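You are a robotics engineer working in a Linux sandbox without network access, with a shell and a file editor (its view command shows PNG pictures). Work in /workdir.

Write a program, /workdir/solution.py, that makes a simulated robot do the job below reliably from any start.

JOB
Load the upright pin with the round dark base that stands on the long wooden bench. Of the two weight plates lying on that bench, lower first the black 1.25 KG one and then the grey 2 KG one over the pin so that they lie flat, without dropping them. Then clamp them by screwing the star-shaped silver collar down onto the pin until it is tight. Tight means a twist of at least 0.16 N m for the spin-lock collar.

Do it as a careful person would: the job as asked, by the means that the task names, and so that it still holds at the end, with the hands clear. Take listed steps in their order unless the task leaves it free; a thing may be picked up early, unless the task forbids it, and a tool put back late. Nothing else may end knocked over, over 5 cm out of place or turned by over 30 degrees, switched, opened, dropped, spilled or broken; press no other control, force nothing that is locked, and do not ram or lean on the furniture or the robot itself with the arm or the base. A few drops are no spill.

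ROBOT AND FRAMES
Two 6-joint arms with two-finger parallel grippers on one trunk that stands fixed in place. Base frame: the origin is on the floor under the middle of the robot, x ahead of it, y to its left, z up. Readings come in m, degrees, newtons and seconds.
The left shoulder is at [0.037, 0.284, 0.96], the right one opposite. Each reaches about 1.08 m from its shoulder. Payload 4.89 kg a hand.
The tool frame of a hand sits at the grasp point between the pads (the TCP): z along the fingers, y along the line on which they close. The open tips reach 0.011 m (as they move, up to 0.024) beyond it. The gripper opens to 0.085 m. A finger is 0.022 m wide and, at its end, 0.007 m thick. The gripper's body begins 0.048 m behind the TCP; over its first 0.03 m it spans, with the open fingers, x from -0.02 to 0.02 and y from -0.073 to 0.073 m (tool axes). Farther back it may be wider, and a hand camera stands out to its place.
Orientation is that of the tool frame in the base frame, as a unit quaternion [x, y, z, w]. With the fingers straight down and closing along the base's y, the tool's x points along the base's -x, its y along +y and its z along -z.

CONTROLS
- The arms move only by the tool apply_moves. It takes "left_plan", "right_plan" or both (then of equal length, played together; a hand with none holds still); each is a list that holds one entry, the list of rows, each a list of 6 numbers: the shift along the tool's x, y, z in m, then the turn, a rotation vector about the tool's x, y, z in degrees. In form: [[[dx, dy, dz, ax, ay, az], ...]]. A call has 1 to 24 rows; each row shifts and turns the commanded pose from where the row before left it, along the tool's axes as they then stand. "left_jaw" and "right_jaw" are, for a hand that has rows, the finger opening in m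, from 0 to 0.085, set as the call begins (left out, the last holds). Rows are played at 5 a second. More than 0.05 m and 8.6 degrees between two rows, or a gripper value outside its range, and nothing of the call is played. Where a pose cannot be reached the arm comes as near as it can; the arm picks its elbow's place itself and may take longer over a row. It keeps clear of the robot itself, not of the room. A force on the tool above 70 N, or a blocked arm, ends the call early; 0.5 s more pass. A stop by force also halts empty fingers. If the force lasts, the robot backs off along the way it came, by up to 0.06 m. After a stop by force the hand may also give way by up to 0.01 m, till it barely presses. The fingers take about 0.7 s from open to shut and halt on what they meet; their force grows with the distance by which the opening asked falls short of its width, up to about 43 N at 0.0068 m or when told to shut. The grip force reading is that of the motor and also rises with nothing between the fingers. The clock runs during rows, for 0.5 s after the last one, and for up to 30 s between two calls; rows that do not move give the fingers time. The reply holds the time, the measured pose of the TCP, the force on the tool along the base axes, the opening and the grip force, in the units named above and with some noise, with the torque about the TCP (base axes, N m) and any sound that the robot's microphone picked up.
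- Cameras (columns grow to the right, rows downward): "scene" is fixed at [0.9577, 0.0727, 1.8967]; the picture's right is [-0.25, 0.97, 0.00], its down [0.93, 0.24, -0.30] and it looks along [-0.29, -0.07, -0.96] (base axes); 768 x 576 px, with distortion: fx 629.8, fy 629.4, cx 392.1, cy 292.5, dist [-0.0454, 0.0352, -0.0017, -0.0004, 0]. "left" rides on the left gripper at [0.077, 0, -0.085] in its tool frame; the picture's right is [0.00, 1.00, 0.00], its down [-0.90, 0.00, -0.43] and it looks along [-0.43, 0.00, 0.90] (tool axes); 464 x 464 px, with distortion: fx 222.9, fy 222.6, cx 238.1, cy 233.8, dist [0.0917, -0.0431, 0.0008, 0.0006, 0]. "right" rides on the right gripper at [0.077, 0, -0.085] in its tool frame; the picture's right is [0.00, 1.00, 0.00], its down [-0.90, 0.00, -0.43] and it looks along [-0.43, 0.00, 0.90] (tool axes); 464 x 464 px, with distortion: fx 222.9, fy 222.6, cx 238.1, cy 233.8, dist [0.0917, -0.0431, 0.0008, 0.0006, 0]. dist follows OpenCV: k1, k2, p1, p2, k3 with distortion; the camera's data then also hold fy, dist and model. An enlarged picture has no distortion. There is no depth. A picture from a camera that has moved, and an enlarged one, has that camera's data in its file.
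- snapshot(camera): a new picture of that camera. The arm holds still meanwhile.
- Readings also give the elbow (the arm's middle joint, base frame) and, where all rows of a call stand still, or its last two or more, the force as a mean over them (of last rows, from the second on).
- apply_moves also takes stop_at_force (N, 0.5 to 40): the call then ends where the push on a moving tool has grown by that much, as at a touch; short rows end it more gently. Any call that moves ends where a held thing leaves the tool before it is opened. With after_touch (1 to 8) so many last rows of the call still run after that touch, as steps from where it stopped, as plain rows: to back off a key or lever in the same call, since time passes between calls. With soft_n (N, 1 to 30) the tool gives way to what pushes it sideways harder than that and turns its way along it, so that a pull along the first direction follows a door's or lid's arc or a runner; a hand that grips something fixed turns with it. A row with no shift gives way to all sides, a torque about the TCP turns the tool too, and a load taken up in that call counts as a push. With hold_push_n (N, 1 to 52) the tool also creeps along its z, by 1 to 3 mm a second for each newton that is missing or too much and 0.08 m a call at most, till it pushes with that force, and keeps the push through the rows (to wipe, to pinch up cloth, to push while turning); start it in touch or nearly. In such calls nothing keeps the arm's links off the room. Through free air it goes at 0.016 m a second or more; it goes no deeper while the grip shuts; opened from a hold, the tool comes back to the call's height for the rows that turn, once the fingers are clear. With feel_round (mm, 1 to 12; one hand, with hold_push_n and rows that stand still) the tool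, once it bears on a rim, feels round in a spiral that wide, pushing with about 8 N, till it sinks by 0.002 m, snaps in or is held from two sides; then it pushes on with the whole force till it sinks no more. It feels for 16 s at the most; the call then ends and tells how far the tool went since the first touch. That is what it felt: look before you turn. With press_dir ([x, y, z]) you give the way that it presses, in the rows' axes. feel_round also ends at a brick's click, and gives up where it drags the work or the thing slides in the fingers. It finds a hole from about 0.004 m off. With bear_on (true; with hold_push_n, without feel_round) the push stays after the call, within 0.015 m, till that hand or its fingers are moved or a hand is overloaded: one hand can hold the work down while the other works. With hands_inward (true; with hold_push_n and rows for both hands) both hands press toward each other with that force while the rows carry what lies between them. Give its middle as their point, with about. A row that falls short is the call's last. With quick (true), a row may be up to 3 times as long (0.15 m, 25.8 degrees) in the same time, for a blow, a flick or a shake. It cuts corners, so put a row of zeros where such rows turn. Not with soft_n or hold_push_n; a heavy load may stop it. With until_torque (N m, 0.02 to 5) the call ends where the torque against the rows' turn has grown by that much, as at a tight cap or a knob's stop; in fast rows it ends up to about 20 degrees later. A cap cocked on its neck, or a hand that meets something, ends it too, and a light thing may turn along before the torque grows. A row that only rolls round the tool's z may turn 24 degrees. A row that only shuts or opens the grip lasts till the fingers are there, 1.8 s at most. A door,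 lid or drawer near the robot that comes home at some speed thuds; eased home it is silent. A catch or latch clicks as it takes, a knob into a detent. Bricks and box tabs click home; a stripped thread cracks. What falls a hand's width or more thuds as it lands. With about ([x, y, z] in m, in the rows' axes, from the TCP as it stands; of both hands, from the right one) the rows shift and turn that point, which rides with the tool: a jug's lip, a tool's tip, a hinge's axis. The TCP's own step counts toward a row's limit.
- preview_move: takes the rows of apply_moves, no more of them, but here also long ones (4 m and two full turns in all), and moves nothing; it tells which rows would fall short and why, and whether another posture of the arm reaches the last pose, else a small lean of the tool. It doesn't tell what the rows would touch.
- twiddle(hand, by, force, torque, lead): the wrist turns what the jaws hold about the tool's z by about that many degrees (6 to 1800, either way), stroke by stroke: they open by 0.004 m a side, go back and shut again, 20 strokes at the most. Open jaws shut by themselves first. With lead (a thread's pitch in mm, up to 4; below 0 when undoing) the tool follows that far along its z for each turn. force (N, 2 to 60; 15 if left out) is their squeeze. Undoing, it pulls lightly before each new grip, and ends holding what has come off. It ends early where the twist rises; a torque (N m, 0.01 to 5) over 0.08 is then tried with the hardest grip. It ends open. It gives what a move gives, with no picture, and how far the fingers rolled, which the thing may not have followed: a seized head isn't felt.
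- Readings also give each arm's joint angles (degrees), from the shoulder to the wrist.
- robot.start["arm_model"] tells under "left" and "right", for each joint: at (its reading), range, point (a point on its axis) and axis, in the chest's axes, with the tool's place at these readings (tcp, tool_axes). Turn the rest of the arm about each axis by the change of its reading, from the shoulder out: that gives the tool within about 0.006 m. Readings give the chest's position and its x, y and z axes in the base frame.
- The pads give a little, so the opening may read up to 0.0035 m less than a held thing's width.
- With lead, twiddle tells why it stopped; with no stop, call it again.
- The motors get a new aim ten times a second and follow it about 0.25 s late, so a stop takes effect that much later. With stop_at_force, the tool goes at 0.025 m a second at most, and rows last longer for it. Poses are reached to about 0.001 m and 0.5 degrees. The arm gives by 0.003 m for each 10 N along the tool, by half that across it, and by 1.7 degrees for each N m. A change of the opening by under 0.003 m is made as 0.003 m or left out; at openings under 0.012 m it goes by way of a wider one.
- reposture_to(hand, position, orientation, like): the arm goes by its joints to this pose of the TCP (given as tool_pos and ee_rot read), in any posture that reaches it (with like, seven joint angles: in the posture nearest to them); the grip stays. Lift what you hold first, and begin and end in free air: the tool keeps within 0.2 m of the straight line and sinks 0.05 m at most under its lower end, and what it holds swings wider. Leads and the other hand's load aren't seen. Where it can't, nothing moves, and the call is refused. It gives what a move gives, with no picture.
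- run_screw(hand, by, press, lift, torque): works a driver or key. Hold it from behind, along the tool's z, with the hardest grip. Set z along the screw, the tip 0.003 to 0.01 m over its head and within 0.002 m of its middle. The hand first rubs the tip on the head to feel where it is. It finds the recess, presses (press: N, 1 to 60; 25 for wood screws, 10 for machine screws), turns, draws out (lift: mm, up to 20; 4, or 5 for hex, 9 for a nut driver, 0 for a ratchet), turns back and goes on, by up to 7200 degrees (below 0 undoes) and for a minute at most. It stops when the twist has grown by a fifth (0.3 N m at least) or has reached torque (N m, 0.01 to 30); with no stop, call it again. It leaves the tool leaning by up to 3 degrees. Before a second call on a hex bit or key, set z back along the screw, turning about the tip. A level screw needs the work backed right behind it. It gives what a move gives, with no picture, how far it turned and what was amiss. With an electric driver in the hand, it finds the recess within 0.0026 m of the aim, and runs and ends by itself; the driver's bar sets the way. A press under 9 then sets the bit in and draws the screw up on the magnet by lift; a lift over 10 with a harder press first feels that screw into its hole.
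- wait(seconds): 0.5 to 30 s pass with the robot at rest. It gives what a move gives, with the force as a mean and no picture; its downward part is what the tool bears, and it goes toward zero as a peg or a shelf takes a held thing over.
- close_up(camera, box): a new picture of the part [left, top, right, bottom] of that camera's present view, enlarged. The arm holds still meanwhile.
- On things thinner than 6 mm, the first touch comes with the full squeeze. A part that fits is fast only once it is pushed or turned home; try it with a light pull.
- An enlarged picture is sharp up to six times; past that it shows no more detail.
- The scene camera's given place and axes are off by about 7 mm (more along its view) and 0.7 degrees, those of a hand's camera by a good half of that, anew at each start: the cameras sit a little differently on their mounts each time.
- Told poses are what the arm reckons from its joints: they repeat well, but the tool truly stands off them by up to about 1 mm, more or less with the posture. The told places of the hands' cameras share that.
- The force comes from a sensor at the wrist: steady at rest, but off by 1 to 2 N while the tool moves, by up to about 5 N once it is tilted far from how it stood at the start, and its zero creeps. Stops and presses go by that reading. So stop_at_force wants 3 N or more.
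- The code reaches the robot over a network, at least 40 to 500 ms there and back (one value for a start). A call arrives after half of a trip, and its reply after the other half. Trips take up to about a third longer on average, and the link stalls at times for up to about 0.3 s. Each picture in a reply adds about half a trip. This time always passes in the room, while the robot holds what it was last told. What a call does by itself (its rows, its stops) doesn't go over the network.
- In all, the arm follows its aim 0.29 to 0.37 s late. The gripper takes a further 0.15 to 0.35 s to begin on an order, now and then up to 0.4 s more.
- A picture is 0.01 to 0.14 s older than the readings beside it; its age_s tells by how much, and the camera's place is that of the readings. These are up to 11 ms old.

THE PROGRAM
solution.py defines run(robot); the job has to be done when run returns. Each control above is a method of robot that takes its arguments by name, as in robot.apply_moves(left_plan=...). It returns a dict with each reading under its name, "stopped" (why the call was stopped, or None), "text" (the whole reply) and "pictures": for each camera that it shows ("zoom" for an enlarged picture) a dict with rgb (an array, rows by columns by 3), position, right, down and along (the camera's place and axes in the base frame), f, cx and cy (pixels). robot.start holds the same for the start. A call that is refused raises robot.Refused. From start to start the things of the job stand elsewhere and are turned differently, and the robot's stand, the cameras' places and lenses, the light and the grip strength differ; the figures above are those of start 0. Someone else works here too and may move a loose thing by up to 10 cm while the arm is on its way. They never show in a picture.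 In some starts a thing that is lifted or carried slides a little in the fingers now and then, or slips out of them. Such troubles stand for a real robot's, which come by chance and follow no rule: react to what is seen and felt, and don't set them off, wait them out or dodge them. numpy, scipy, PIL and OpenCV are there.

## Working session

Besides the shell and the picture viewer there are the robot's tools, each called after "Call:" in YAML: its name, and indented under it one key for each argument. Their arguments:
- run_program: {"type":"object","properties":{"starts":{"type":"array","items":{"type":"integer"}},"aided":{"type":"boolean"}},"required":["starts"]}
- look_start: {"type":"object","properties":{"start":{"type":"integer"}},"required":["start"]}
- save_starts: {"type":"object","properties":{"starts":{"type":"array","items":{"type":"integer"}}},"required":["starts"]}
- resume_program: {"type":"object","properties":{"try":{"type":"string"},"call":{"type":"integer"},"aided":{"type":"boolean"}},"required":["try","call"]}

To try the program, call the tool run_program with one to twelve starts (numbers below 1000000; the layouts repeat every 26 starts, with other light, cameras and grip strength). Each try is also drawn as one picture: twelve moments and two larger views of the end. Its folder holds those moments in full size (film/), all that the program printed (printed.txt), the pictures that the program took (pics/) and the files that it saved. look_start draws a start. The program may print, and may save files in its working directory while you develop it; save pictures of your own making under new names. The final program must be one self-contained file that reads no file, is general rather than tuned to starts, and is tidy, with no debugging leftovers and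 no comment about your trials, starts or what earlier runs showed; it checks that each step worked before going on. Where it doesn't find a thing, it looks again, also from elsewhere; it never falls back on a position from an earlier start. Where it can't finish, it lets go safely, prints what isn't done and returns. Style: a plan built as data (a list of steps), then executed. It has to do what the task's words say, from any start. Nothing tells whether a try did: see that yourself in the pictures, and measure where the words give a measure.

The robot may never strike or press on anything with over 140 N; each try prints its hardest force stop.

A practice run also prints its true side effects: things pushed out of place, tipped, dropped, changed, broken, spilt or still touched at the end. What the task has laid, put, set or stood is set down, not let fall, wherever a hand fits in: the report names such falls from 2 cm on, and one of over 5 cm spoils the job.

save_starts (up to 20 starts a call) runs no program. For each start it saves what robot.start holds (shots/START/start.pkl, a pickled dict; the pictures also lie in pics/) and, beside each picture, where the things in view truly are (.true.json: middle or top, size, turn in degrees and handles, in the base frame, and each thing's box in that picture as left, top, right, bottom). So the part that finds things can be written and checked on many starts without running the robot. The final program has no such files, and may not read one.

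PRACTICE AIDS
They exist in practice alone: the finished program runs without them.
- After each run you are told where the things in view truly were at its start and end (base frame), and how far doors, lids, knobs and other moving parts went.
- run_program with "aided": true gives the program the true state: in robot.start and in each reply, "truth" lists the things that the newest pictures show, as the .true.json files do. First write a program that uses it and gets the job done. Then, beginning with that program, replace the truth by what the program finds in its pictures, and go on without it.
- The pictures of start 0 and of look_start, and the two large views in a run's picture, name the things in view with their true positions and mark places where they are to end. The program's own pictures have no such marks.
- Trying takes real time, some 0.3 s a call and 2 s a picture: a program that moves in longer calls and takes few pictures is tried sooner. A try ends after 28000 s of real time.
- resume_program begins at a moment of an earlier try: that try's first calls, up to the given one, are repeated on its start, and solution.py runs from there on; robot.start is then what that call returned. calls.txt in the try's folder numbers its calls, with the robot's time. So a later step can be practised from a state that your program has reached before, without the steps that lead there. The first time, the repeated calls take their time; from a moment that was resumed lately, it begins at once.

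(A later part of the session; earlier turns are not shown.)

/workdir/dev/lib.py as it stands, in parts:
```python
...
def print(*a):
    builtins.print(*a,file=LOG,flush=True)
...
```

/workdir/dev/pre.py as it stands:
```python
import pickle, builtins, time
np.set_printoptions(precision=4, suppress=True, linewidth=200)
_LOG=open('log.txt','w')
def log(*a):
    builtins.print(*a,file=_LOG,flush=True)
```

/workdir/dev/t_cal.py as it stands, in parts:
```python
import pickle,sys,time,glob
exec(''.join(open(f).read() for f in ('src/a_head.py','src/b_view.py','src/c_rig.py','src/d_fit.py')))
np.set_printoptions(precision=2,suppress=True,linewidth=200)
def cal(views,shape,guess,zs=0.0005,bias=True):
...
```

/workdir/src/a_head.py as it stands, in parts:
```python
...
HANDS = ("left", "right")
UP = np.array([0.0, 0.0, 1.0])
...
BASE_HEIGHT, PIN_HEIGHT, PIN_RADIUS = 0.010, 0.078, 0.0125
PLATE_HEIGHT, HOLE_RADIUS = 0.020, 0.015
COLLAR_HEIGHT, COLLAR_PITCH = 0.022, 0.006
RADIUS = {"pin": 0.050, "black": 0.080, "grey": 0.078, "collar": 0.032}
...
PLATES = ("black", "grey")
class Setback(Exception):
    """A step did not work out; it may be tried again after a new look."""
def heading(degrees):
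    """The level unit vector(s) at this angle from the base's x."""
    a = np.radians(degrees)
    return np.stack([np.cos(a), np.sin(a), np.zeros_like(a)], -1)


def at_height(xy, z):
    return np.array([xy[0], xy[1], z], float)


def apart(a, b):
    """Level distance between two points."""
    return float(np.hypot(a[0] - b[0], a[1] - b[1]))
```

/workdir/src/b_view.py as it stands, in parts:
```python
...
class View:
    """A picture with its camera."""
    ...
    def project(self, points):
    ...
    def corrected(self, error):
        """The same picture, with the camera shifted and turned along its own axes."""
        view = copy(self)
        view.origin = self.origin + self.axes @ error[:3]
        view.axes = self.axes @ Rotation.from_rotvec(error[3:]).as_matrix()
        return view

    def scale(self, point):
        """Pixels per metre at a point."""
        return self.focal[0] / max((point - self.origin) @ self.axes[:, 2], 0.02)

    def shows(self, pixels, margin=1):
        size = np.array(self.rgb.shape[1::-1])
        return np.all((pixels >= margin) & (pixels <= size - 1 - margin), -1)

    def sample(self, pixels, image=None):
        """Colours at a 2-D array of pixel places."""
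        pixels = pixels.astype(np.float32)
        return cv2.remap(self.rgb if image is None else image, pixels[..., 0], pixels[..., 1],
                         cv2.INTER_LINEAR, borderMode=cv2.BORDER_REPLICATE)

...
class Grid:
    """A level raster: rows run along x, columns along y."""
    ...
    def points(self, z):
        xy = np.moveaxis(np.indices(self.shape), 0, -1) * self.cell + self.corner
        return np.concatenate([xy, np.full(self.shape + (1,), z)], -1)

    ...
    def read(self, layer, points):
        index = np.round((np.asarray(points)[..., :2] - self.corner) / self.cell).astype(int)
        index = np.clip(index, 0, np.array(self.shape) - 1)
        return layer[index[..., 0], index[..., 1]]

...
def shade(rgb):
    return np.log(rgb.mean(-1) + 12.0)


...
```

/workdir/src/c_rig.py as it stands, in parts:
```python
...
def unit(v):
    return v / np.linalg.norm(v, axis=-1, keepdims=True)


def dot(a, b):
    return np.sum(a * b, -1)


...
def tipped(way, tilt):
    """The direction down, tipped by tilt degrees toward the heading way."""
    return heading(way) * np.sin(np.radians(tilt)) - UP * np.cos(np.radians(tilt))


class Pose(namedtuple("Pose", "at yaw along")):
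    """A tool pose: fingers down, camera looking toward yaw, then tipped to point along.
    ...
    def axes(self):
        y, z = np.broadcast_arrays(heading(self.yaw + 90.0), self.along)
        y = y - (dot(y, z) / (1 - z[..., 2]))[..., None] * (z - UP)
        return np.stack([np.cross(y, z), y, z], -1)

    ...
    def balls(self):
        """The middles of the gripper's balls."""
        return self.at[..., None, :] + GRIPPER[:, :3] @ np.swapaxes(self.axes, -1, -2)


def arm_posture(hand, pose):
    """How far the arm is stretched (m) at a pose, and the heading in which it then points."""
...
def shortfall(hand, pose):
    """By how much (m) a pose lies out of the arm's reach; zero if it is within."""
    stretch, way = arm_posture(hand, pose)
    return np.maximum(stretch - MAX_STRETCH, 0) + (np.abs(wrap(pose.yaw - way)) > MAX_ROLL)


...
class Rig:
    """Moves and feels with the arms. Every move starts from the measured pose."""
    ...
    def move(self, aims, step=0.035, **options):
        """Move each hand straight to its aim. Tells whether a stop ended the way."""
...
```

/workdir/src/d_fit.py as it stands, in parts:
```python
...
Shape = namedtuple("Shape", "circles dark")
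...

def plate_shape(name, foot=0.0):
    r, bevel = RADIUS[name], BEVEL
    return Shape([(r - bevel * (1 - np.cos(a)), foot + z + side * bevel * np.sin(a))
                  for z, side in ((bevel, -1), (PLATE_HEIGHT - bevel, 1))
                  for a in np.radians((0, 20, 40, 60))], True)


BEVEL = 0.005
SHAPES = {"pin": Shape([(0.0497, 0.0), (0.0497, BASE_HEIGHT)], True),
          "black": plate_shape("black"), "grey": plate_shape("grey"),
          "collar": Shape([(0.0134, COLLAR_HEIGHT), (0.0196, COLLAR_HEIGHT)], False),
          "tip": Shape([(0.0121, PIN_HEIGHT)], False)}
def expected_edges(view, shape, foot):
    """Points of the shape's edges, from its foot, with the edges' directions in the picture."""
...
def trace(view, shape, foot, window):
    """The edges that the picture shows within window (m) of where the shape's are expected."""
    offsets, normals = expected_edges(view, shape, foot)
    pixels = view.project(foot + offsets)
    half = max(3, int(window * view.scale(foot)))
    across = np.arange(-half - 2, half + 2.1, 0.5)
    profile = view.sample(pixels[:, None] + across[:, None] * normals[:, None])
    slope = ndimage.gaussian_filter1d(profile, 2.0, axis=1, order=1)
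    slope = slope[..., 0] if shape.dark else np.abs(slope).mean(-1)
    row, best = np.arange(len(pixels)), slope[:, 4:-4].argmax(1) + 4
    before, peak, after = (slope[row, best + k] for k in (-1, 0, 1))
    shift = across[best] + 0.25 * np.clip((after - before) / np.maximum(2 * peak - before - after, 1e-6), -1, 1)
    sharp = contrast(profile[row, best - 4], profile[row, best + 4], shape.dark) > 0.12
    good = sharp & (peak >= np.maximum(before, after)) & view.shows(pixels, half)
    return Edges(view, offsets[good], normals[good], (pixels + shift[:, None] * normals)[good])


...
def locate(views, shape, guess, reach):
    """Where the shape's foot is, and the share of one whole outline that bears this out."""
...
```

View /workdir/v/a.png

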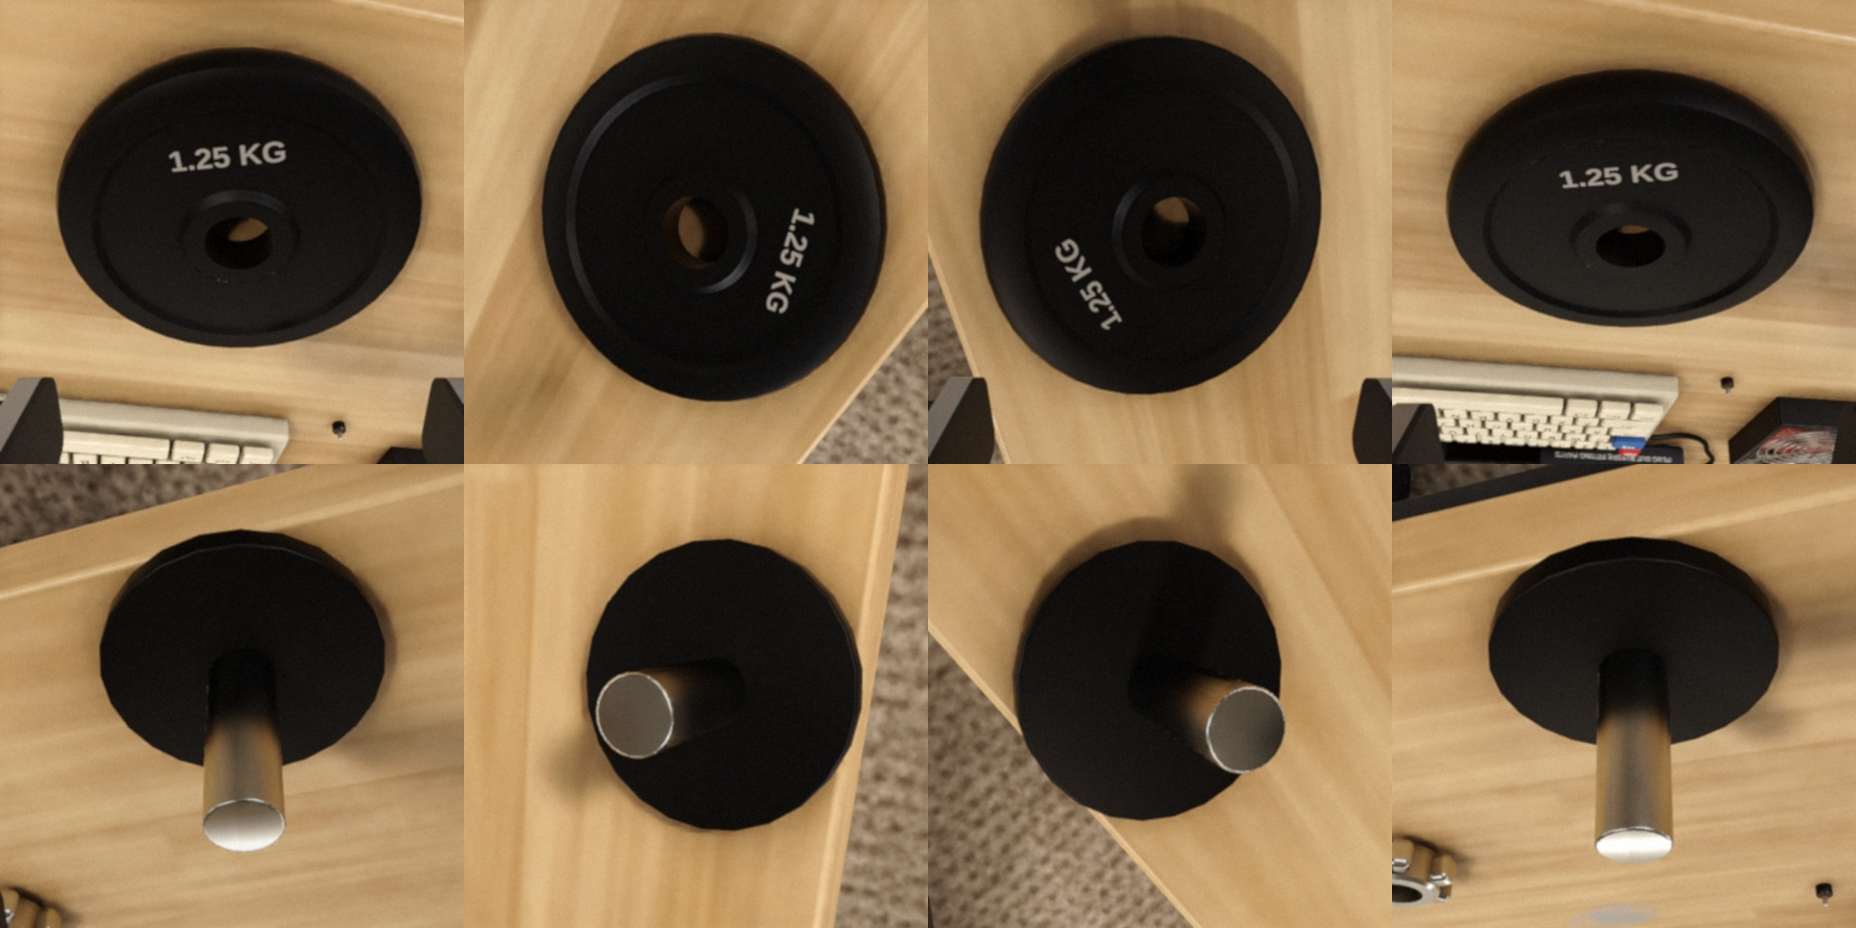

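```bash
cd /workdir; python3 - <<'E'
s=open('src/d_fit.py').read()
a=s.index('def plate_shape'); b=s.index('SHAPES =')
s=s[:a]+'''def plate_shape(name):
    r = RADIUS[name]
    return Shape([(r - 0.002, 0.0014), (r, PLATE_HEIGHT / 2), (r - 0.002, PLATE_HEIGHT - 0.0014)], True)


'''+s[b:]
s=s.replace('''    slope = ndimage.gaussian_filter1d(profile, 2.0, axis=1, order=1)
''','''    slope = ndimage.gaussian_filter1d(profile ** (GAMMA if shape.dark else 1), 2.0, axis=1, order=1)
''').replace('SHAPES =','GAMMA = 2.0\nSHAPES =')
open('src/d_fit.py','w').write(s)
E
python3 dev/t_prof.py
cat > dev/t_sub.py <<'E'
exec(open('dev/t_cal.py').read().split('for f in sorted')[0])
for f in sorted(glob.glob('runs/011*/data.pkl')):
    D=pickle.load(open(f,'rb'))
    for hand in HANDS:
        S={}
        for name in('pin','plate'):
            ds=[d for d in D if d.get('hand')==hand and d['name']==name]
            tn='weight plate' if name=='plate' else 'loading pin'
            t=min([t for t in ds[0]['truth'] if t['name']==tn],key=lambda t:apart(t['centre'],ds[0]['pose'][0]))
            S[name]=([View(d['pic']) for d in ds],SHAPES['pin' if name=='pin' else 'black' if hand=='left' else 'grey'],at_height(t['centre'],0.78))
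        for name in S:
            if name=='pin' and '21' in f: continue
            V,sh,tr=S[name]
            for sub,zs in ((range(len(V)),1e-5),([0,2,3,4,5,-1,-2],1e-5),([0,2,4,-1,-2],1e-5),([0,2,4,-1,-2],0.02),([1,3,4],1e-5)):
                x,foot,r=cal([V[i] for i in sub],sh,tr,zs)
                out='%s %s %s n%d fix %s %s b %.2f e %s'%(f[14:16],hand[0],name,len(sub),x[:3]*1e3,np.degrees(x[3:6]),x[9]*1e3,(foot-tr)*1e3)
                if '21' not in f:
                  for k in('pin','tip'):
                    L=[locate([v.corrected(x[:6])],SHAPES[k],S['pin'][2],0.005) for v in S['pin'][0]]
                    E=np.array([(l[0]-S['pin'][2])[:2]*1e3 for l in L if l[1]>0.5])
                    out+=' | %s n%d m %s sd %s'%(k,len(E),E.mean(0),E.std(0))
                print(out)
E
python3 dev/t_sub.py
```

```text
                         [-40 -30 -20 -10   0  10  20  30  40  50]
start0/leftpin           [-0.47 -0.5  -0.38 -0.3  -0.18 -0.09 -0.11 -0.13 -0.2  -0.15]
start0/leftplate         [-0.17 -0.31 -0.08 -0.1  -0.04  0.37  0.01 -0.13 -0.21 -0.17]
start0/rightpin          [-0.1  -0.11 -0.12  0.05  0.04 -0.15 -0.41 -0.51 -0.5  -0.51]
start0/rightplate        [ 0.06 -0.04  0.43  0.19  0.02  0.32 -0.04 -0.41 -0.36 -0.45]
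start12leftpin           [-0.53 -0.59 -0.47 -0.44 -0.37 -0.43 -0.57 -0.59 -0.69 -0.82]
start12leftplate         [-0.66 -0.77 -0.25 -0.33 -0.64 -0.32 -0.66 -0.78 -0.91 -1.03]
start12rightpin          [-0.28 -0.34 -0.13 -0.05 -0.01 -0.26 -0.59 -0.62 -0.51 -0.59]
start12rightplate        [-0.23 -0.43  0.21 -0.11 -0.39 -0.22 -0.3  -0.61 -0.68 -0.76]
0/ l pin n10 fix [-2.64  0.31 -2.53] [ 0.18 -0.59 -0.17] b -0.19 e [ 0.18 -0.12  0.  ] | pin n10 m [ 0.27 -0.13] sd [0.1 0.1] | tip n3 m [-0.04 -0.14] sd [0.05 0.06]
0/ l pin n7 fix [-2.72  0.47 -3.22] [ 0.19 -0.59 -0.06] b -0.06 e [ 0.16 -0.11  0.  ] | pin n10 m [ 0.18 -0.1 ] sd [0.06 0.1 ] | tip n3 m [ 0.04 -0.21] sd [0.01 0.03]
0/ l pin n5 fix [-2.6  -0.35 -3.36] [ 0.03 -0.61 -0.04] b -0.06 e [0.13 0.   0.  ] | pin n10 m [ 0.15 -0.07] sd [0.06 0.13] | tip n3 m [-0.04 -0.18] sd [0.14 0.11]
0/ l pin n5 fix [-2.56 -0.26 -3.18] [ 0.04 -0.62 -0.04] b -0.11 e [0.09 0.01 0.15] | pin n10 m [ 0.19 -0.08] sd [0.07 0.13] | tip n3 m [-0.05 -0.18] sd [0.12 0.09]
0/ l pin n3 fix [-1.42 -0.02 -2.27] [ 0.11 -0.86 -0.03] b -0.20 e [ 0.22 -0.19 -0.  ] | pin n10 m [ 0.34 -0.11] sd [0.21 0.13] | tip n3 m [-0.1  -0.08] sd [0.05 0.23]
0/ l plate n10 fix [-3.29  0.12 -1.45] [ 0.17 -0.43 -0.32] b -0.40 e [ 0.07 -0.19  0.  ] | pin n10 m [ 0.49 -0.2 ] sd [0.19 0.2 ] | tip n3 m [-0.2  -0.12] sd [0.14 0.1 ]
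0/ l plate n7 fix [-3.21  0.07 -1.79] [ 0.15 -0.44 -0.36] b -0.30 e [ 0.08 -0.19 -0.  ] | pin n10 m [ 0.41 -0.18] sd [0.17 0.16] | tip n3 m [-0.15 -0.1 ] sd [0.12 0.08]
0/ l plate n5 fix [-3.41 -0.07 -2.  ] [ 0.13 -0.39 -0.35] b -0.27 e [-0.01 -0.15 -0.  ] | pin n10 m [ 0.34 -0.15] sd [0.13 0.16] | tip n3 m [-0.15 -0.12] sd [0.17 0.1 ]
0/ l plate n5 fix [-3.36 -0.17 -2.21] [ 0.11 -0.41 -0.31] b -0.15 e [ 0.04 -0.13 -0.19] | pin n10 m [ 0.28 -0.14] sd [0.1  0.15] | tip n3 m [-0.14 -0.13] sd [0.2  0.12]
0/ l plate n3 fix [-3.59  0.42 -2.33] [ 0.19 -0.35 -0.4 ] b -0.12 e [ 0.02 -0.23 -0.  ] | pin n10 m [ 0.32 -0.17] sd [0.15 0.14] | tip n3 m [-0.05 -0.14] sd [0.05 0.11]
0/ r pin n9 fix [ 0.94 -3.84 -0.37] [ 0.01 -0.03  0.03] b -0.24 e [-0.15 -0.42  0.  ] | pin n9 m [-0.02 -0.33] sd [0.16 0.12] | tip n2 m [-0.29 -0.33] sd [0.02 0.11]
0/ r pin n7 fix [ 1.   -3.96 -0.93] [-0.04 -0.04 -0.01] b -0.13 e [-0.2  -0.41  0.  ] | pin n9 m [-0.1  -0.39] sd [0.14 0.09] | tip n3 m [-0.43 -0.24] sd [0.22 0.15]
0/ r pin n5 fix [ 0.95 -4.89 -1.09] [-0.22 -0.02  0.01] b -0.13 e [-0.34 -0.34  0.  ] | pin n9 m [-0.17 -0.4 ] sd [0.17 0.14] | tip n3 m [-0.53 -0.23] sd [0.43 0.24]
0/ r pin n5 fix [ 0.97 -4.74 -0.55] [-0.18 -0.03  0.  ] b -0.26 e [-0.37 -0.36  0.19] | pin n9 m [-0.07 -0.34] sd [0.18 0.16] | tip n2 m [-0.26 -0.33] sd [0.01 0.18]
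0/ r pin n3 fix [ 1.39 -3.12  0.25] [ 0.18 -0.11 -0.03] b -0.32 e [-0.14 -0.52  0.  ] | pin n9 m [ 0.1  -0.24] sd [0.18 0.21] | tip n2 m [-0.36 -0.38] sd [0.07 0.12]
0/ r plate n10 fix [ 0.81 -4.1  -0.27] [-0.08  0.    0.12] b -0.16 e [-0.22 -0.15  0.  ] | pin n9 m [ 0.04 -0.26] sd [0.27 0.24] | tip n2 m [-0.31 -0.41] sd [0.09 0.01]
0/ r plate n7 fix [ 0.87 -4.19 -0.83] [-0.13 -0.01  0.06] b -0.02 e [-0.28 -0.13  0.  ] | pin n9 m [-0.03 -0.32] sd [0.26 0.23] | tip n2 m [-0.32 -0.4 ] sd [0.14 0.01]
0/ r plate n5 fix [ 0.81 -3.84 -0.73] [-0.05 -0.01  0.06] b -0.05 e [-0.27 -0.2   0.  ] | pin n9 m [ 0.01 -0.33] sd [0.27 0.2 ] | tip n3 m [-0.4  -0.26] sd [0.1  0.16]
0/ r plate n5 fix [ 0.86 -3.52 -0.57] [-0.   -0.02  0.02] b -0.24 e [-0.41 -0.19  0.48] | pin n9 m [ 0.08 -0.3 ] sd [0.35 0.27] | tip n2 m [-0.4  -0.37] sd [0.11 0.18]
0/ r plate n3 fix [ 0.2  -3.76 -0.59] [-0.01  0.15  0.05] b -0.08 e [-0.09 -0.11  0.  ] | pin n9 m [-0.01 -0.3 ] sd [0.24 0.22] | tip n3 m [-0.4 -0.4] sd [0.18 0.05]
12 l pin n10 fix [-2.58  1.   -3.15] [ 0.15 -0.13  0.23] b -0.53 e [-0.09  0.03 -0.  ] | pin n10 m [0.34 0.05] sd [0.24 0.3 ] | tip n5 m [-0.48 -0.1 ] sd [0.3 0.2]
12 l pin n7 fix [-2.64  0.88 -4.17] [ 0.09 -0.1   0.12] b -0.34 e [-0.11  0.05 -0.  ] | pin n10 m [0.1 0. ] sd [0.18 0.16] | tip n5 m [-0.39 -0.05] sd [0.28 0.17]
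12 l pin n5 fix [-2.81  0.6  -3.54] [ 0.05 -0.07  0.13] b -0.46 e [-0.11  0.1  -0.  ] | pin n10 m [0.25 0.01] sd [0.22 0.22] | tip n4 m [-0.32 -0.12] sd [0.13 0.22]
12 l pin n5 fix [-2.83  0.48 -4.65] [ 0.   -0.07  0.14] b -0.22 e [-0.05  0.06 -0.3 ] | pin n10 m [-0.03  0.03] sd [0.15 0.12] | tip n5 m [-0.39 -0.09] sd [0.33 0.22]
12 l pin n3 fix [-3.16  0.51 -3.53] [0.04 0.03 0.03] b -0.46 e [-0.04  0.02 -0.  ] | pin n10 m [0.25 0.04] sd [0.2  0.17] | tip n5 m [-0.5  -0.06] sd [0.4  0.22]
12 l plate n10 fix [-3.15  0.54 -3.69] [ 0.01  0.03 -0.08] b -0.56 e [-0.21 -0.15 -0.  ] | pin n10 m [ 0.26 -0.03] sd [0.27 0.22] | tip n4 m [-0.29 -0.04] sd [0.1  0.14]
12 l plate n7 fix [-3.18  1.1  -4.25] [ 0.1   0.04 -0.11] b -0.37 e [-0.24 -0.18 -0.  ] | pin n10 m [ 0.16 -0.04] sd [0.25 0.19] | tip n5 m [-0.31  0.03] sd [0.23 0.03]
12 l plate n5 fix [-3.76  0.93 -3.86] [ 0.07  0.16 -0.12] b -0.50 e [-0.25 -0.18 -0.  ] | pin n10 m [ 0.26 -0.06] sd [0.29 0.25] | tip n4 m [-0.21 -0.01] sd [0.12 0.06]
12 l plate n5 fix [-3.66  0.7  -4.41] [ 0.02  0.13 -0.07] b -0.20 e [-0.13 -0.13 -0.47] | pin n10 m [ 0.1  -0.04] sd [0.22 0.18] | tip n4 m [-0.19 -0.05] sd [0.14 0.06]
12 l plate n3 fix [-3.09 -0.12 -5.09] [-0.18 -0.   -0.02] b -0.11 e [-0.23 -0.1  -0.  ] | pin n10 m [-0.02 -0.03] sd [0.25 0.23] | tip n5 m [-0.21  0.09] sd [0.14 0.37]
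12 r pin n10 fix [ 1.09 -1.66 -2.19] [0.12 0.18 0.15] b -0.39 e [ 0.04 -0.65 -0.  ] | pin n10 m [ 0.29 -0.51] sd [0.21 0.2 ] | tip n6 m [-0.65 -0.7 ] sd [0.71 0.17]
12 r pin n7 fix [ 1.28 -1.57 -2.57] [0.13 0.15 0.09] b -0.31 e [ 0.04 -0.62 -0.  ] | pin n10 m [ 0.22 -0.55] sd [0.18 0.18] | tip n7 m [-0.51 -0.69] sd [0.65 0.19]
12 r pin n5 fix [ 2.1  -1.57 -2.75] [ 0.13 -0.01  0.09] b -0.28 e [ 0.06 -0.53 -0.  ] | pin n10 m [ 0.16 -0.54] sd [0.16 0.2 ] | tip n7 m [-0.51 -0.65] sd [0.68 0.31]
12 r pin n5 fix [ 2.1  -1.67 -3.17] [ 0.1  -0.01  0.1 ] b -0.18 e [ 0.08 -0.52 -0.14] | pin n10 m [ 0.08 -0.58] sd [0.12 0.19] | tip n7 m [-0.46 -0.64] sd [0.65 0.33]
12 r pin n3 fix [ 0.47 -1.39 -1.95] [0.17 0.32 0.08] b -0.42 e [ 0.02 -0.67 -0.  ] | pin n10 m [ 0.4  -0.47] sd [0.28 0.25] | tip n6 m [-0.62 -0.72] sd [0.66 0.13]
12 r plate n10 fix [ 1.3  -2.28 -2.32] [-0.02  0.11  0.33] b -0.44 e [-0.3  -0.36 -0.  ] | pin n10 m [ 0.27 -0.5 ] sd [0.25 0.23] | tip n6 m [-0.69 -0.77] sd [0.72 0.24]
12 r plate n7 fix [ 1.36 -2.08 -2.78] [0.   0.11 0.33] b -0.32 e [-0.3  -0.39 -0.  ] | pin n10 m [ 0.18 -0.54] sd [0.2  0.19] | tip n7 m [-0.48 -0.8 ] sd [0.64 0.23]
12 r plate n5 fix [ 0.28 -1.83 -1.21] [0.11 0.36 0.12] b -0.79 e [-0.29 -0.46 -0.  ] | pin n10 m [ 0.52 -0.39] sd [0.32 0.33] | tip n5 m [-0.76 -0.73] sd [0.85 0.28]
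12 r plate n5 fix [ 0.5  -2.25 -1.78] [0.02 0.31 0.21] b -0.51 e [-0.19 -0.43 -0.37] | pin n10 m [ 0.35 -0.46] sd [0.25 0.24] | tip n7 m [-0.87 -0.69] sd [0.8  0.46]
12 r plate n3 fix [ 1.47 -2.69 -3.6 ] [-0.16  0.06  0.4 ] b -0.06 e [-0.31 -0.34 -0.  ] | pin n10 m [ 0.07 -0.61] sd [0.2  0.21] | tip n7 m [-0.4  -0.81] sd [0.57 0.29]
21 l plate n10 fix [-4.39 -1.04 -7.54] [ 0.1  -0.28  0.05] b -0.47 e [-0.41 -0.2  -0.  ]
21 l plate n7 fix [-4.26 -0.62 -8.85] [ 0.12 -0.31  0.07] b -0.15 e [-0.46 -0.33  0.  ]
21 l plate n5 fix [-3.87 -0.88 -9.42] [ 0.06 -0.39  0.11] b 0.01 e [-0.51 -0.25  0.  ]
21 l plate n5 fix [-3.86 -0.71 -9.53] [ 0.07 -0.39  0.11] b -0.05 e [-0.61 -0.27  0.31]
21 l plate n3 fix [-5.66 -1.22 -1.67] [ 0.2   0.04 -0.12] b 0.07 e [ 0.54  2.18 -0.  ]
21 r plate n10 fix [ 1.2  -1.15 -1.85] [ 0.22  0.55 -0.37] b -0.96 e [-1.01 -0.45 -0.  ]
21 r plate n7 fix [ 4.63 -3.72  6.06] [-0.02 -0.25 -0.14] b -0.02 e [-1.41 -0.7  -0.  ]
21 r plate n5 fix [ 5.44 -2.76  1.52] [-0.01 -0.12 -0.06] b -1.07 e [-1.53  0.21 -0.  ]
21 r plate n5 fix [ 3.28 -2.41 -3.61] [-0.06  0.19 -0.23] b -0.41 e [-0.8  -0.05 -0.74]
21 r plate n3 fix [ 1.2  -4.37  4.11] [-0.32  0.44  0.07] b -0.14 e [-1.8  -0.68  0.  ]
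```

```bash
cd /workdir; sed -i 's/profile \*\* (GAMMA if shape.dark else 1)/profile/; /^GAMMA/d' src/d_fit.py
cat > dev/draw.py <<'E'
from PIL import Image
def overlay(v,shape,foot,half,txt='',size=300,window=0.001):
    z=np.mean([c[1] for c in shape.circles]); u=v.project(foot+UP*z); k=size/(2*half*v.scale(foot+UP*z))
    M=np.array([[k,0,size/2-k*u[0]],[0,k,size/2-k*u[1]]])
    im=cv2.warpAffine(v.rgb.astype(np.uint8),M,(size,size),flags=cv2.INTER_CUBIC)
    o,n=expected_edges(v,shape,foot)
    for p in (v.project(foot+o)-u)*k+size/2: cv2.circle(im,(int(round(p[0])),int(round(p[1]))),0,(255,0,0),-1)
    e=trace(v,shape,foot,window)
    for p in (e.pixels-u)*k+size/2: cv2.circle(im,(int(round(p[0])),int(round(p[1]))),1,(0,255,0),-1)
    cv2.putText(im,txt,(3,14),0,0.45,(0,255,255),1)
    return im
def sheet(ims,cols,f='v/a.png'):
    ims=list(ims)+[np.zeros_like(ims[0])]*(-len(ims)%cols)
    Image.fromarray(np.vstack([np.hstack(ims[i:i+cols]) for i in range(0,len(ims),cols)])).save(f)
E
cat > dev/t_tip.py <<'E'
exec(open('dev/t_cal.py').read().split('for f in sorted')[0]); exec(open('dev/draw.py').read())
ims=[]
for f,hand in(('runs/011_start0/data.pkl','left'),('runs/011_start12/data.pkl','right')):
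    D=pickle.load(open(f,'rb'))
    ds=[d for d in D if d.get('hand')==hand and d['name']=='pin']
    tr=at_height([t for t in ds[0]['truth'] if t['name']=='loading pin'][0]['centre'],0.78)
    V=[View(d['pic']) for d in ds]; x,foot,_=cal(V,SHAPES['pin'],tr,1e-5)
    for v in V[:9]:
        v=v.corrected(x[:6]); p,q=locate([v],SHAPES['tip'],tr,0.005)
        ims.append(overlay(v,SHAPES['tip'],p,0.02,'%s q%.2f'%((p-foot)[:2]*1e3,q)))
sheet(ims,6)
E
python3 dev/t_tip.py
```

```text
(no output)
```

View /workdir/v/a.png

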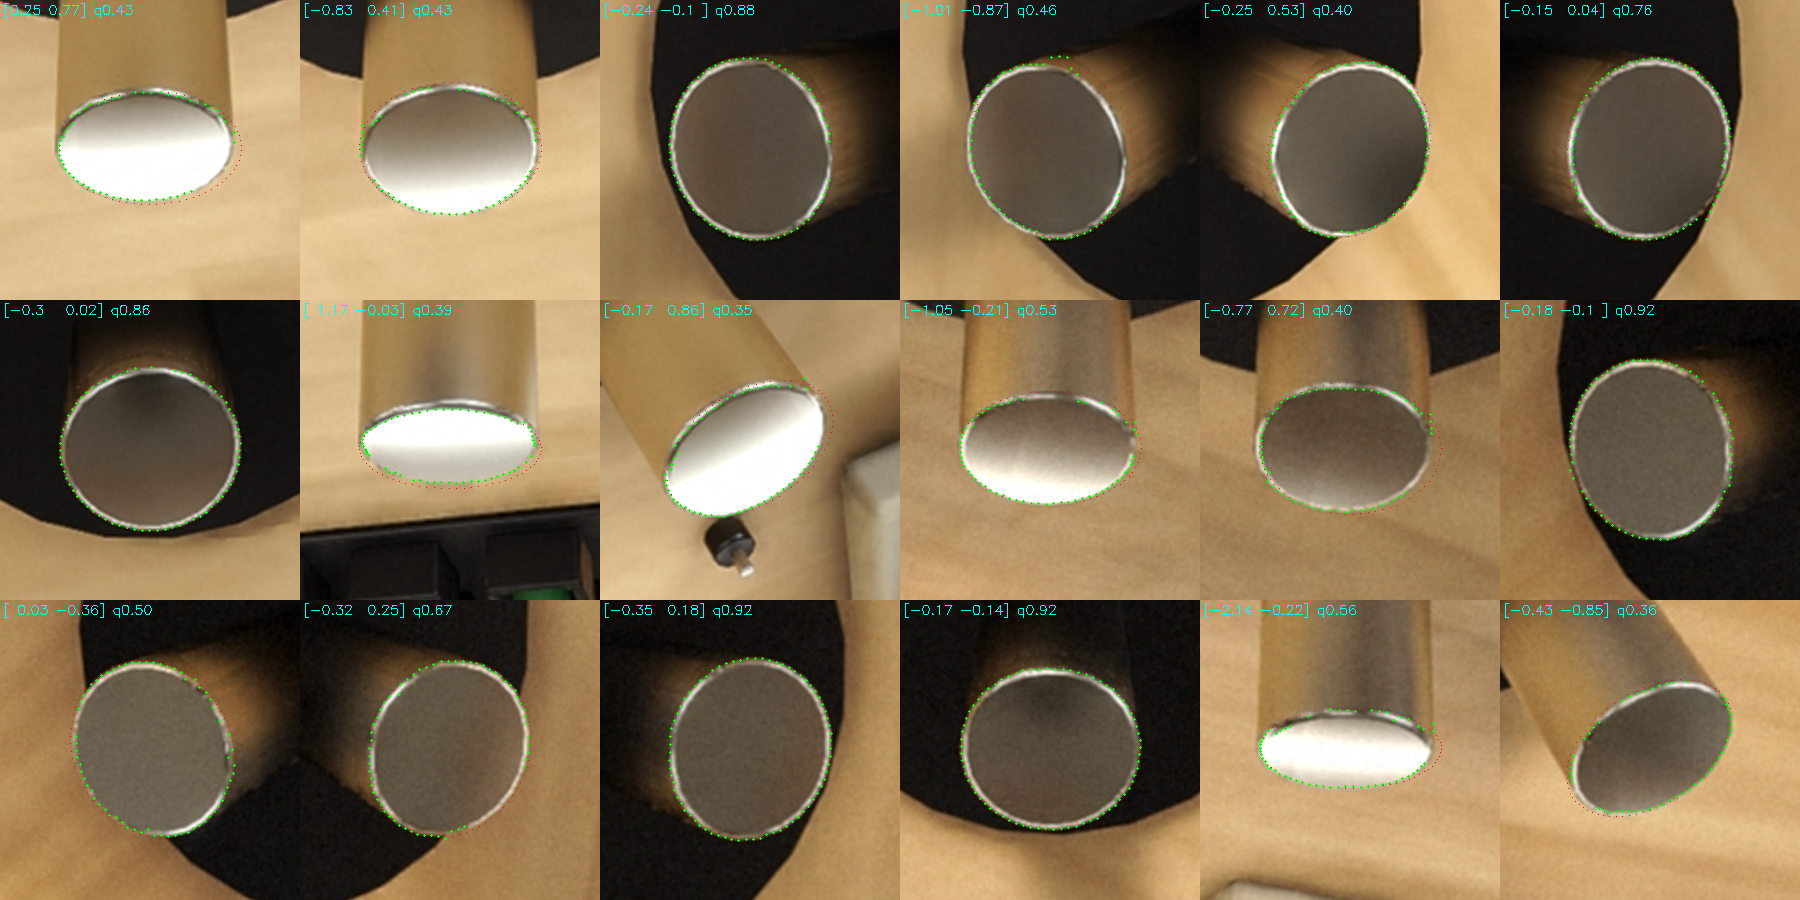

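```bash
cd /workdir; cat > src/d_fit.py <<'E'


# ---------------------------------------------------------------- measuring

# A shape is made of circles (radius, height over the thing's foot). Its tone tells whether its
# outline is darker (1) or brighter (-1) inside; with tone 0 the circles themselves are edges.
Shape = namedtuple("Shape", "circles tone")
Edges = namedtuple("Edges", "view offsets normals pixels")

SHAPES = {"pin": Shape([(0.0493, 0.0), (0.0493, BASE_HEIGHT)], 1),
          "tip": Shape([(0.0123, PIN_HEIGHT - 0.0007)], -1),
          "collar": Shape([(0.0134, COLLAR_HEIGHT), (0.0196, COLLAR_HEIGHT)], 0)}
SHAPES.update({name: Shape([(r - 0.0024, 0.0014), (r - 0.0004, 0.010), (r - 0.0024, 0.0186)], 1)
               for name, r in RADIUS.items() if name in PLATES})


def expected_edges(view, shape, foot):
    """Points of the shape's edges, from its foot, and the edges' normals in the picture."""
    ways = heading(np.arange(0, 360, 5.0))
    circles = np.array([r * ways + z * UP for r, z in shape.circles])
    pixels = view.project(foot + circles)
    if shape.tone:
        normals = ways[:, :2]
        outermost = (pixels.reshape(-1, 2) @ normals.T).argmax(0)
        return circles.reshape(-1, 3)[outermost], normals
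    tangents = np.roll(pixels, 1, 1) - np.roll(pixels, -1, 1)
    return circles.reshape(-1, 3), unit(tangents[..., ::-1] * (1, -1)).reshape(-1, 2)


def rise(step, shape):
    """How strongly a change of colour speaks for an edge of the shape."""
    return shape.tone * step[..., 0] if shape.tone else np.abs(step).mean(-1)


def search(views, shape, guess, reach):
    """The place within reach of a guess at which the shape's edges show best."""
    cell = max(reach / 40, 0.03 * shape.circles[0][0])
    feet = Grid(guess, reach, cell).points(guess[2]).reshape(-1, 1, 3)
    score = np.zeros(len(feet))
    for view in views:
        offsets, normals = (a[::2] for a in expected_edges(view, shape, guess))
        span = max(1.5, cell * view.scale(guess))
        light = np.log(cv2.GaussianBlur(view.rgb, (0, 0), 0.4 * span) + 15.0)
        pixels = view.project(feet + offsets)
        step = view.sample(pixels + span * normals, light) - view.sample(pixels - span * normals, light)
        score += (np.clip(rise(step, shape) / 0.5, 0, 1) * view.shows(pixels)).mean(1)
    return feet[score.argmax(), 0]


def trace(view, shape, foot, window):
    """The edges that the picture shows within window (m) of where the shape's are expected."""
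    offsets, normals = expected_edges(view, shape, foot)
    pixels = view.project(foot + offsets)
    half = max(2, int(window * view.scale(foot)))
    across = np.arange(-half - 2, half + 2.1, 0.5)
    profile = view.sample(pixels[:, None] + across[:, None] * normals[:, None])
    slope = rise(ndimage.gaussian_filter1d(np.sqrt(profile), 2.0, axis=1, order=1), shape)
    row, best = np.arange(len(pixels)), slope[:, 4:-4].argmax(1) + 4
    before, peak, after = (slope[row, best + k] for k in (-1, 0, 1))
    shift = across[best] + 0.25 * np.clip((after - before) / np.maximum(2 * peak - before - after, 1e-6), -1, 1)
    good = (peak > 0.08) & (peak >= np.maximum(before, after)) & view.shows(pixels, half)
    return Edges(view, offsets[good], normals[good], (pixels + shift[:, None] * normals)[good])


def misfit(edges, foot, view=None):
    """How far (m) each traced edge lies from where it would be with the thing at foot."""
    view = view or edges.view
    return dot(edges.pixels - view.project(foot + edges.offsets), edges.normals) / view.scale(foot)


def solve(residuals, count, tolerance):
    """The few small numbers that fit best, with little regard for outliers."""
    return least_squares(residuals, np.zeros(count), loss="soft_l1", f_scale=tolerance, x_scale=0.001).x


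def locate(views, shape, guess, reach):
    """Where the shape's foot is, and how much of it (1 for the whole) bears this out."""
    foot = search(views, shape, guess, reach)
    windows = (0.004, 0.003, 0.002) if shape.tone > 0 else (0.0012, 0.0009, 0.0009)
    for window in windows:
        traced = [trace(view, shape, foot, window) for view in views]
        if sum(len(edges.pixels) for edges in traced) < 10:
            return foot, 0.0
        shift = solve(lambda x: np.concatenate([misfit(e, foot + at_height(x, 0)) for e in traced]), 2, window / 4)
        foot = foot + at_height(shift, 0)
    close = sum(np.sum(np.abs(misfit(edges, foot)) < 0.6 * window) for edges in traced)
    return foot, close / len(expected_edges(views[0], shape, foot)[0])


def calibrate(views, shape, guess):
    """The error of a camera's mount, and the foot of a thing, from several views of it."""
    feet, error = [search([view], shape, guess, 0.025) for view in views], np.zeros(6)
    start = np.median(feet, 0)
    for window in (0.005, 0.002, 0.002):
        traced = [trace(view.corrected(error), shape, foot, window) for view, foot in zip(views, feet)]

        def misfits(x):
            return [misfit(edges, start + x[6:9], view.corrected(x[:6])) - x[9] for edges, view in zip(traced, views)]

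        doubt = np.array([0.004] * 3 + [0.007] * 3 + [0.1, 0.1, 0.02, 0.0003])
        x = solve(lambda x: np.concatenate(misfits(x) + [0.001 * x / doubt]), 10, 0.0003)
        error, feet = x[:6], [start + x[6:9]] * len(views)
    if min(np.sum(np.abs(m) < 0.0006) for m in misfits(x)) < 36:
        raise Setback("the views of the pin's base do not agree")
    return error, feet[0]


def lug_heading(view, foot):
    """The heading, modulo 60 degrees, in which one of the collar's lugs points."""
    angles = np.arange(0, 360, 2.0)
    ring = heading(angles) * np.arange(0.024, 0.030, 0.0005)[:, None, None]
    busy = np.sqrt(ndimage.gaussian_gradient_magnitude(shade(view.rgb), 1.5))
    around = view.sample(view.project(foot + ring + UP * 0.015), busy).mean(0)
    return float(np.degrees(np.angle(np.sum(around * np.exp(6j * np.radians(angles)))))) / 6


class Eyes:
    """The hand cameras."""

    def __init__(self, rig):
        self.rig = rig
        self.errors = {}

    def _view(self, hand, picture):
        return View(picture).corrected(self.errors.get(hand, np.zeros(6)))

    def wide(self, hand):
        return self._view(hand, self.rig.call("snapshot", camera=hand)["pictures"][hand])

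    def close(self, hand, target, half):
        """An enlarged picture that shows half (m) around a point."""
        start = self.rig.robot.start
        then, now = Pose.read(start[hand + "_tool_pos"], start[hand + "_ee_rot"]), self.rig.pose(hand)
        view, turn = View(start["pictures"][hand]), now.axes @ then.axes.T
        view.origin, view.axes = now.at + turn @ (view.origin - then.at), turn @ view.axes
        size = min(view.rgb.shape[:2])
        half = min(half * view.scale(target), size / 2 - 2)
        middle = np.clip(view.project(target), half + 1, size - half - 1)
        box = [float(v) for v in (*(middle - half), *(middle + half))]
        return self._view(hand, self.rig.call("close_up", camera=hand, box=box)["pictures"]["zoom"])


def viewpoint(hand, target, distance):
    """A pose within reach that points at a target and lets the camera look steeply down on it."""
    way = arm_posture(hand, Pose(target, 0.0, -UP))[1]
    options = []
    for roll in (0, 70, -70, 110, -110, 140, -140):
        for tilt in (0, 8, 16, 24, 32):
            along = tipped(way, tilt)
            pose = Pose(target - distance * along, way + roll, along)
            sight = unit(target - pose.balls()[-1])
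            slant = np.degrees(np.arccos(-sight[2]))
            options.append((1e4 * shortfall(hand, pose) + max(slant, 27.0) + abs(roll) / 30 + tilt / 10, pose))
    return min(options, key=lambda option: option[0])[1]
E
cat > dev/c2.py <<'E'
DATA=[]
def run(robot):
    rig=Rig(robot); eyes=Eyes(rig); last={}
    call=rig.call
    def spy(control,**a):
        r=call(control,**a)
        if 'pictures' in r and r['pictures']:
            last['pic']=list(r['pictures'].values())[0]
            last['truth']=[t for t in r['truth'] if 'key ' not in t['name']+' ']
            for t in r['truth']:
                if t['name'] in('loading pin','spin-lock collar'): last[t['name']]=t['centre']
        return r
    rig.call=spy
    def keep(hand,name,meta=None): DATA.append(dict(hand=hand,name=name,meta=meta,pic=last['pic'],truth=last['truth'],pose=tuple(rig.pose(hand))))
    S=dict(zip(HANDS,(1,-1)))
    park={h:Pose(np.array([0.45,0.45*s,1.10]),0.0,-UP) for h,s in S.items()}
    for y in (0.30,0.16):
        rig.move({h:Pose(np.array([0.77,y*s,1.15]),0.0,tipped(0.0,10)) for h,s in S.items()},rest=2)
        for h in HANDS: eyes.wide(h); keep(h,'over',y)
    rig.move(park)
    for hand in HANDS:
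        for k,(roll,d,tilt,dw) in enumerate(((0,0.20,25,0),(0,0.16,28,55),(110,0.21,22,0),(-110,0.15,22,0),(0,0.16,28,-55))):
            c=at_height(last['loading pin'],0.785); way=float(arm_posture(hand,Pose(c,0.0,-UP))[1])
            for f in(1,.8,.6,.4,0):
                al=tipped(way+dw*f,tilt); P=Pose(c-d*al,way+roll,al)
                if shortfall(hand,P)==0: break
            rig.move({hand:P},rest=2); eyes.close(hand,c,0.08); keep(hand,'pin',(roll,d,tilt,dw*f))
        if 'spin-lock collar' in last:
            for k in range(2):
                c=at_height(last['spin-lock collar'],0.80); P=viewpoint(hand,c,0.11)
                if k: P=P._replace(yaw=P.yaw*0.8+20)
                if shortfall(hand,P)==0:
                    rig.move({hand:P},rest=2); eyes.close(hand,c,0.05); keep(hand,'collar')
        rig.move({hand:rig.pose(hand).at_height(0.96)})
        rig.move({hand:park[hand]})
    pickle.dump(DATA,open('data.pkl','wb'))
E
cat src/a_head.py src/b_view.py src/c_rig.py src/d_fit.py dev/pre.py dev/c2.py > solution.py
```

```text
(no output)
```

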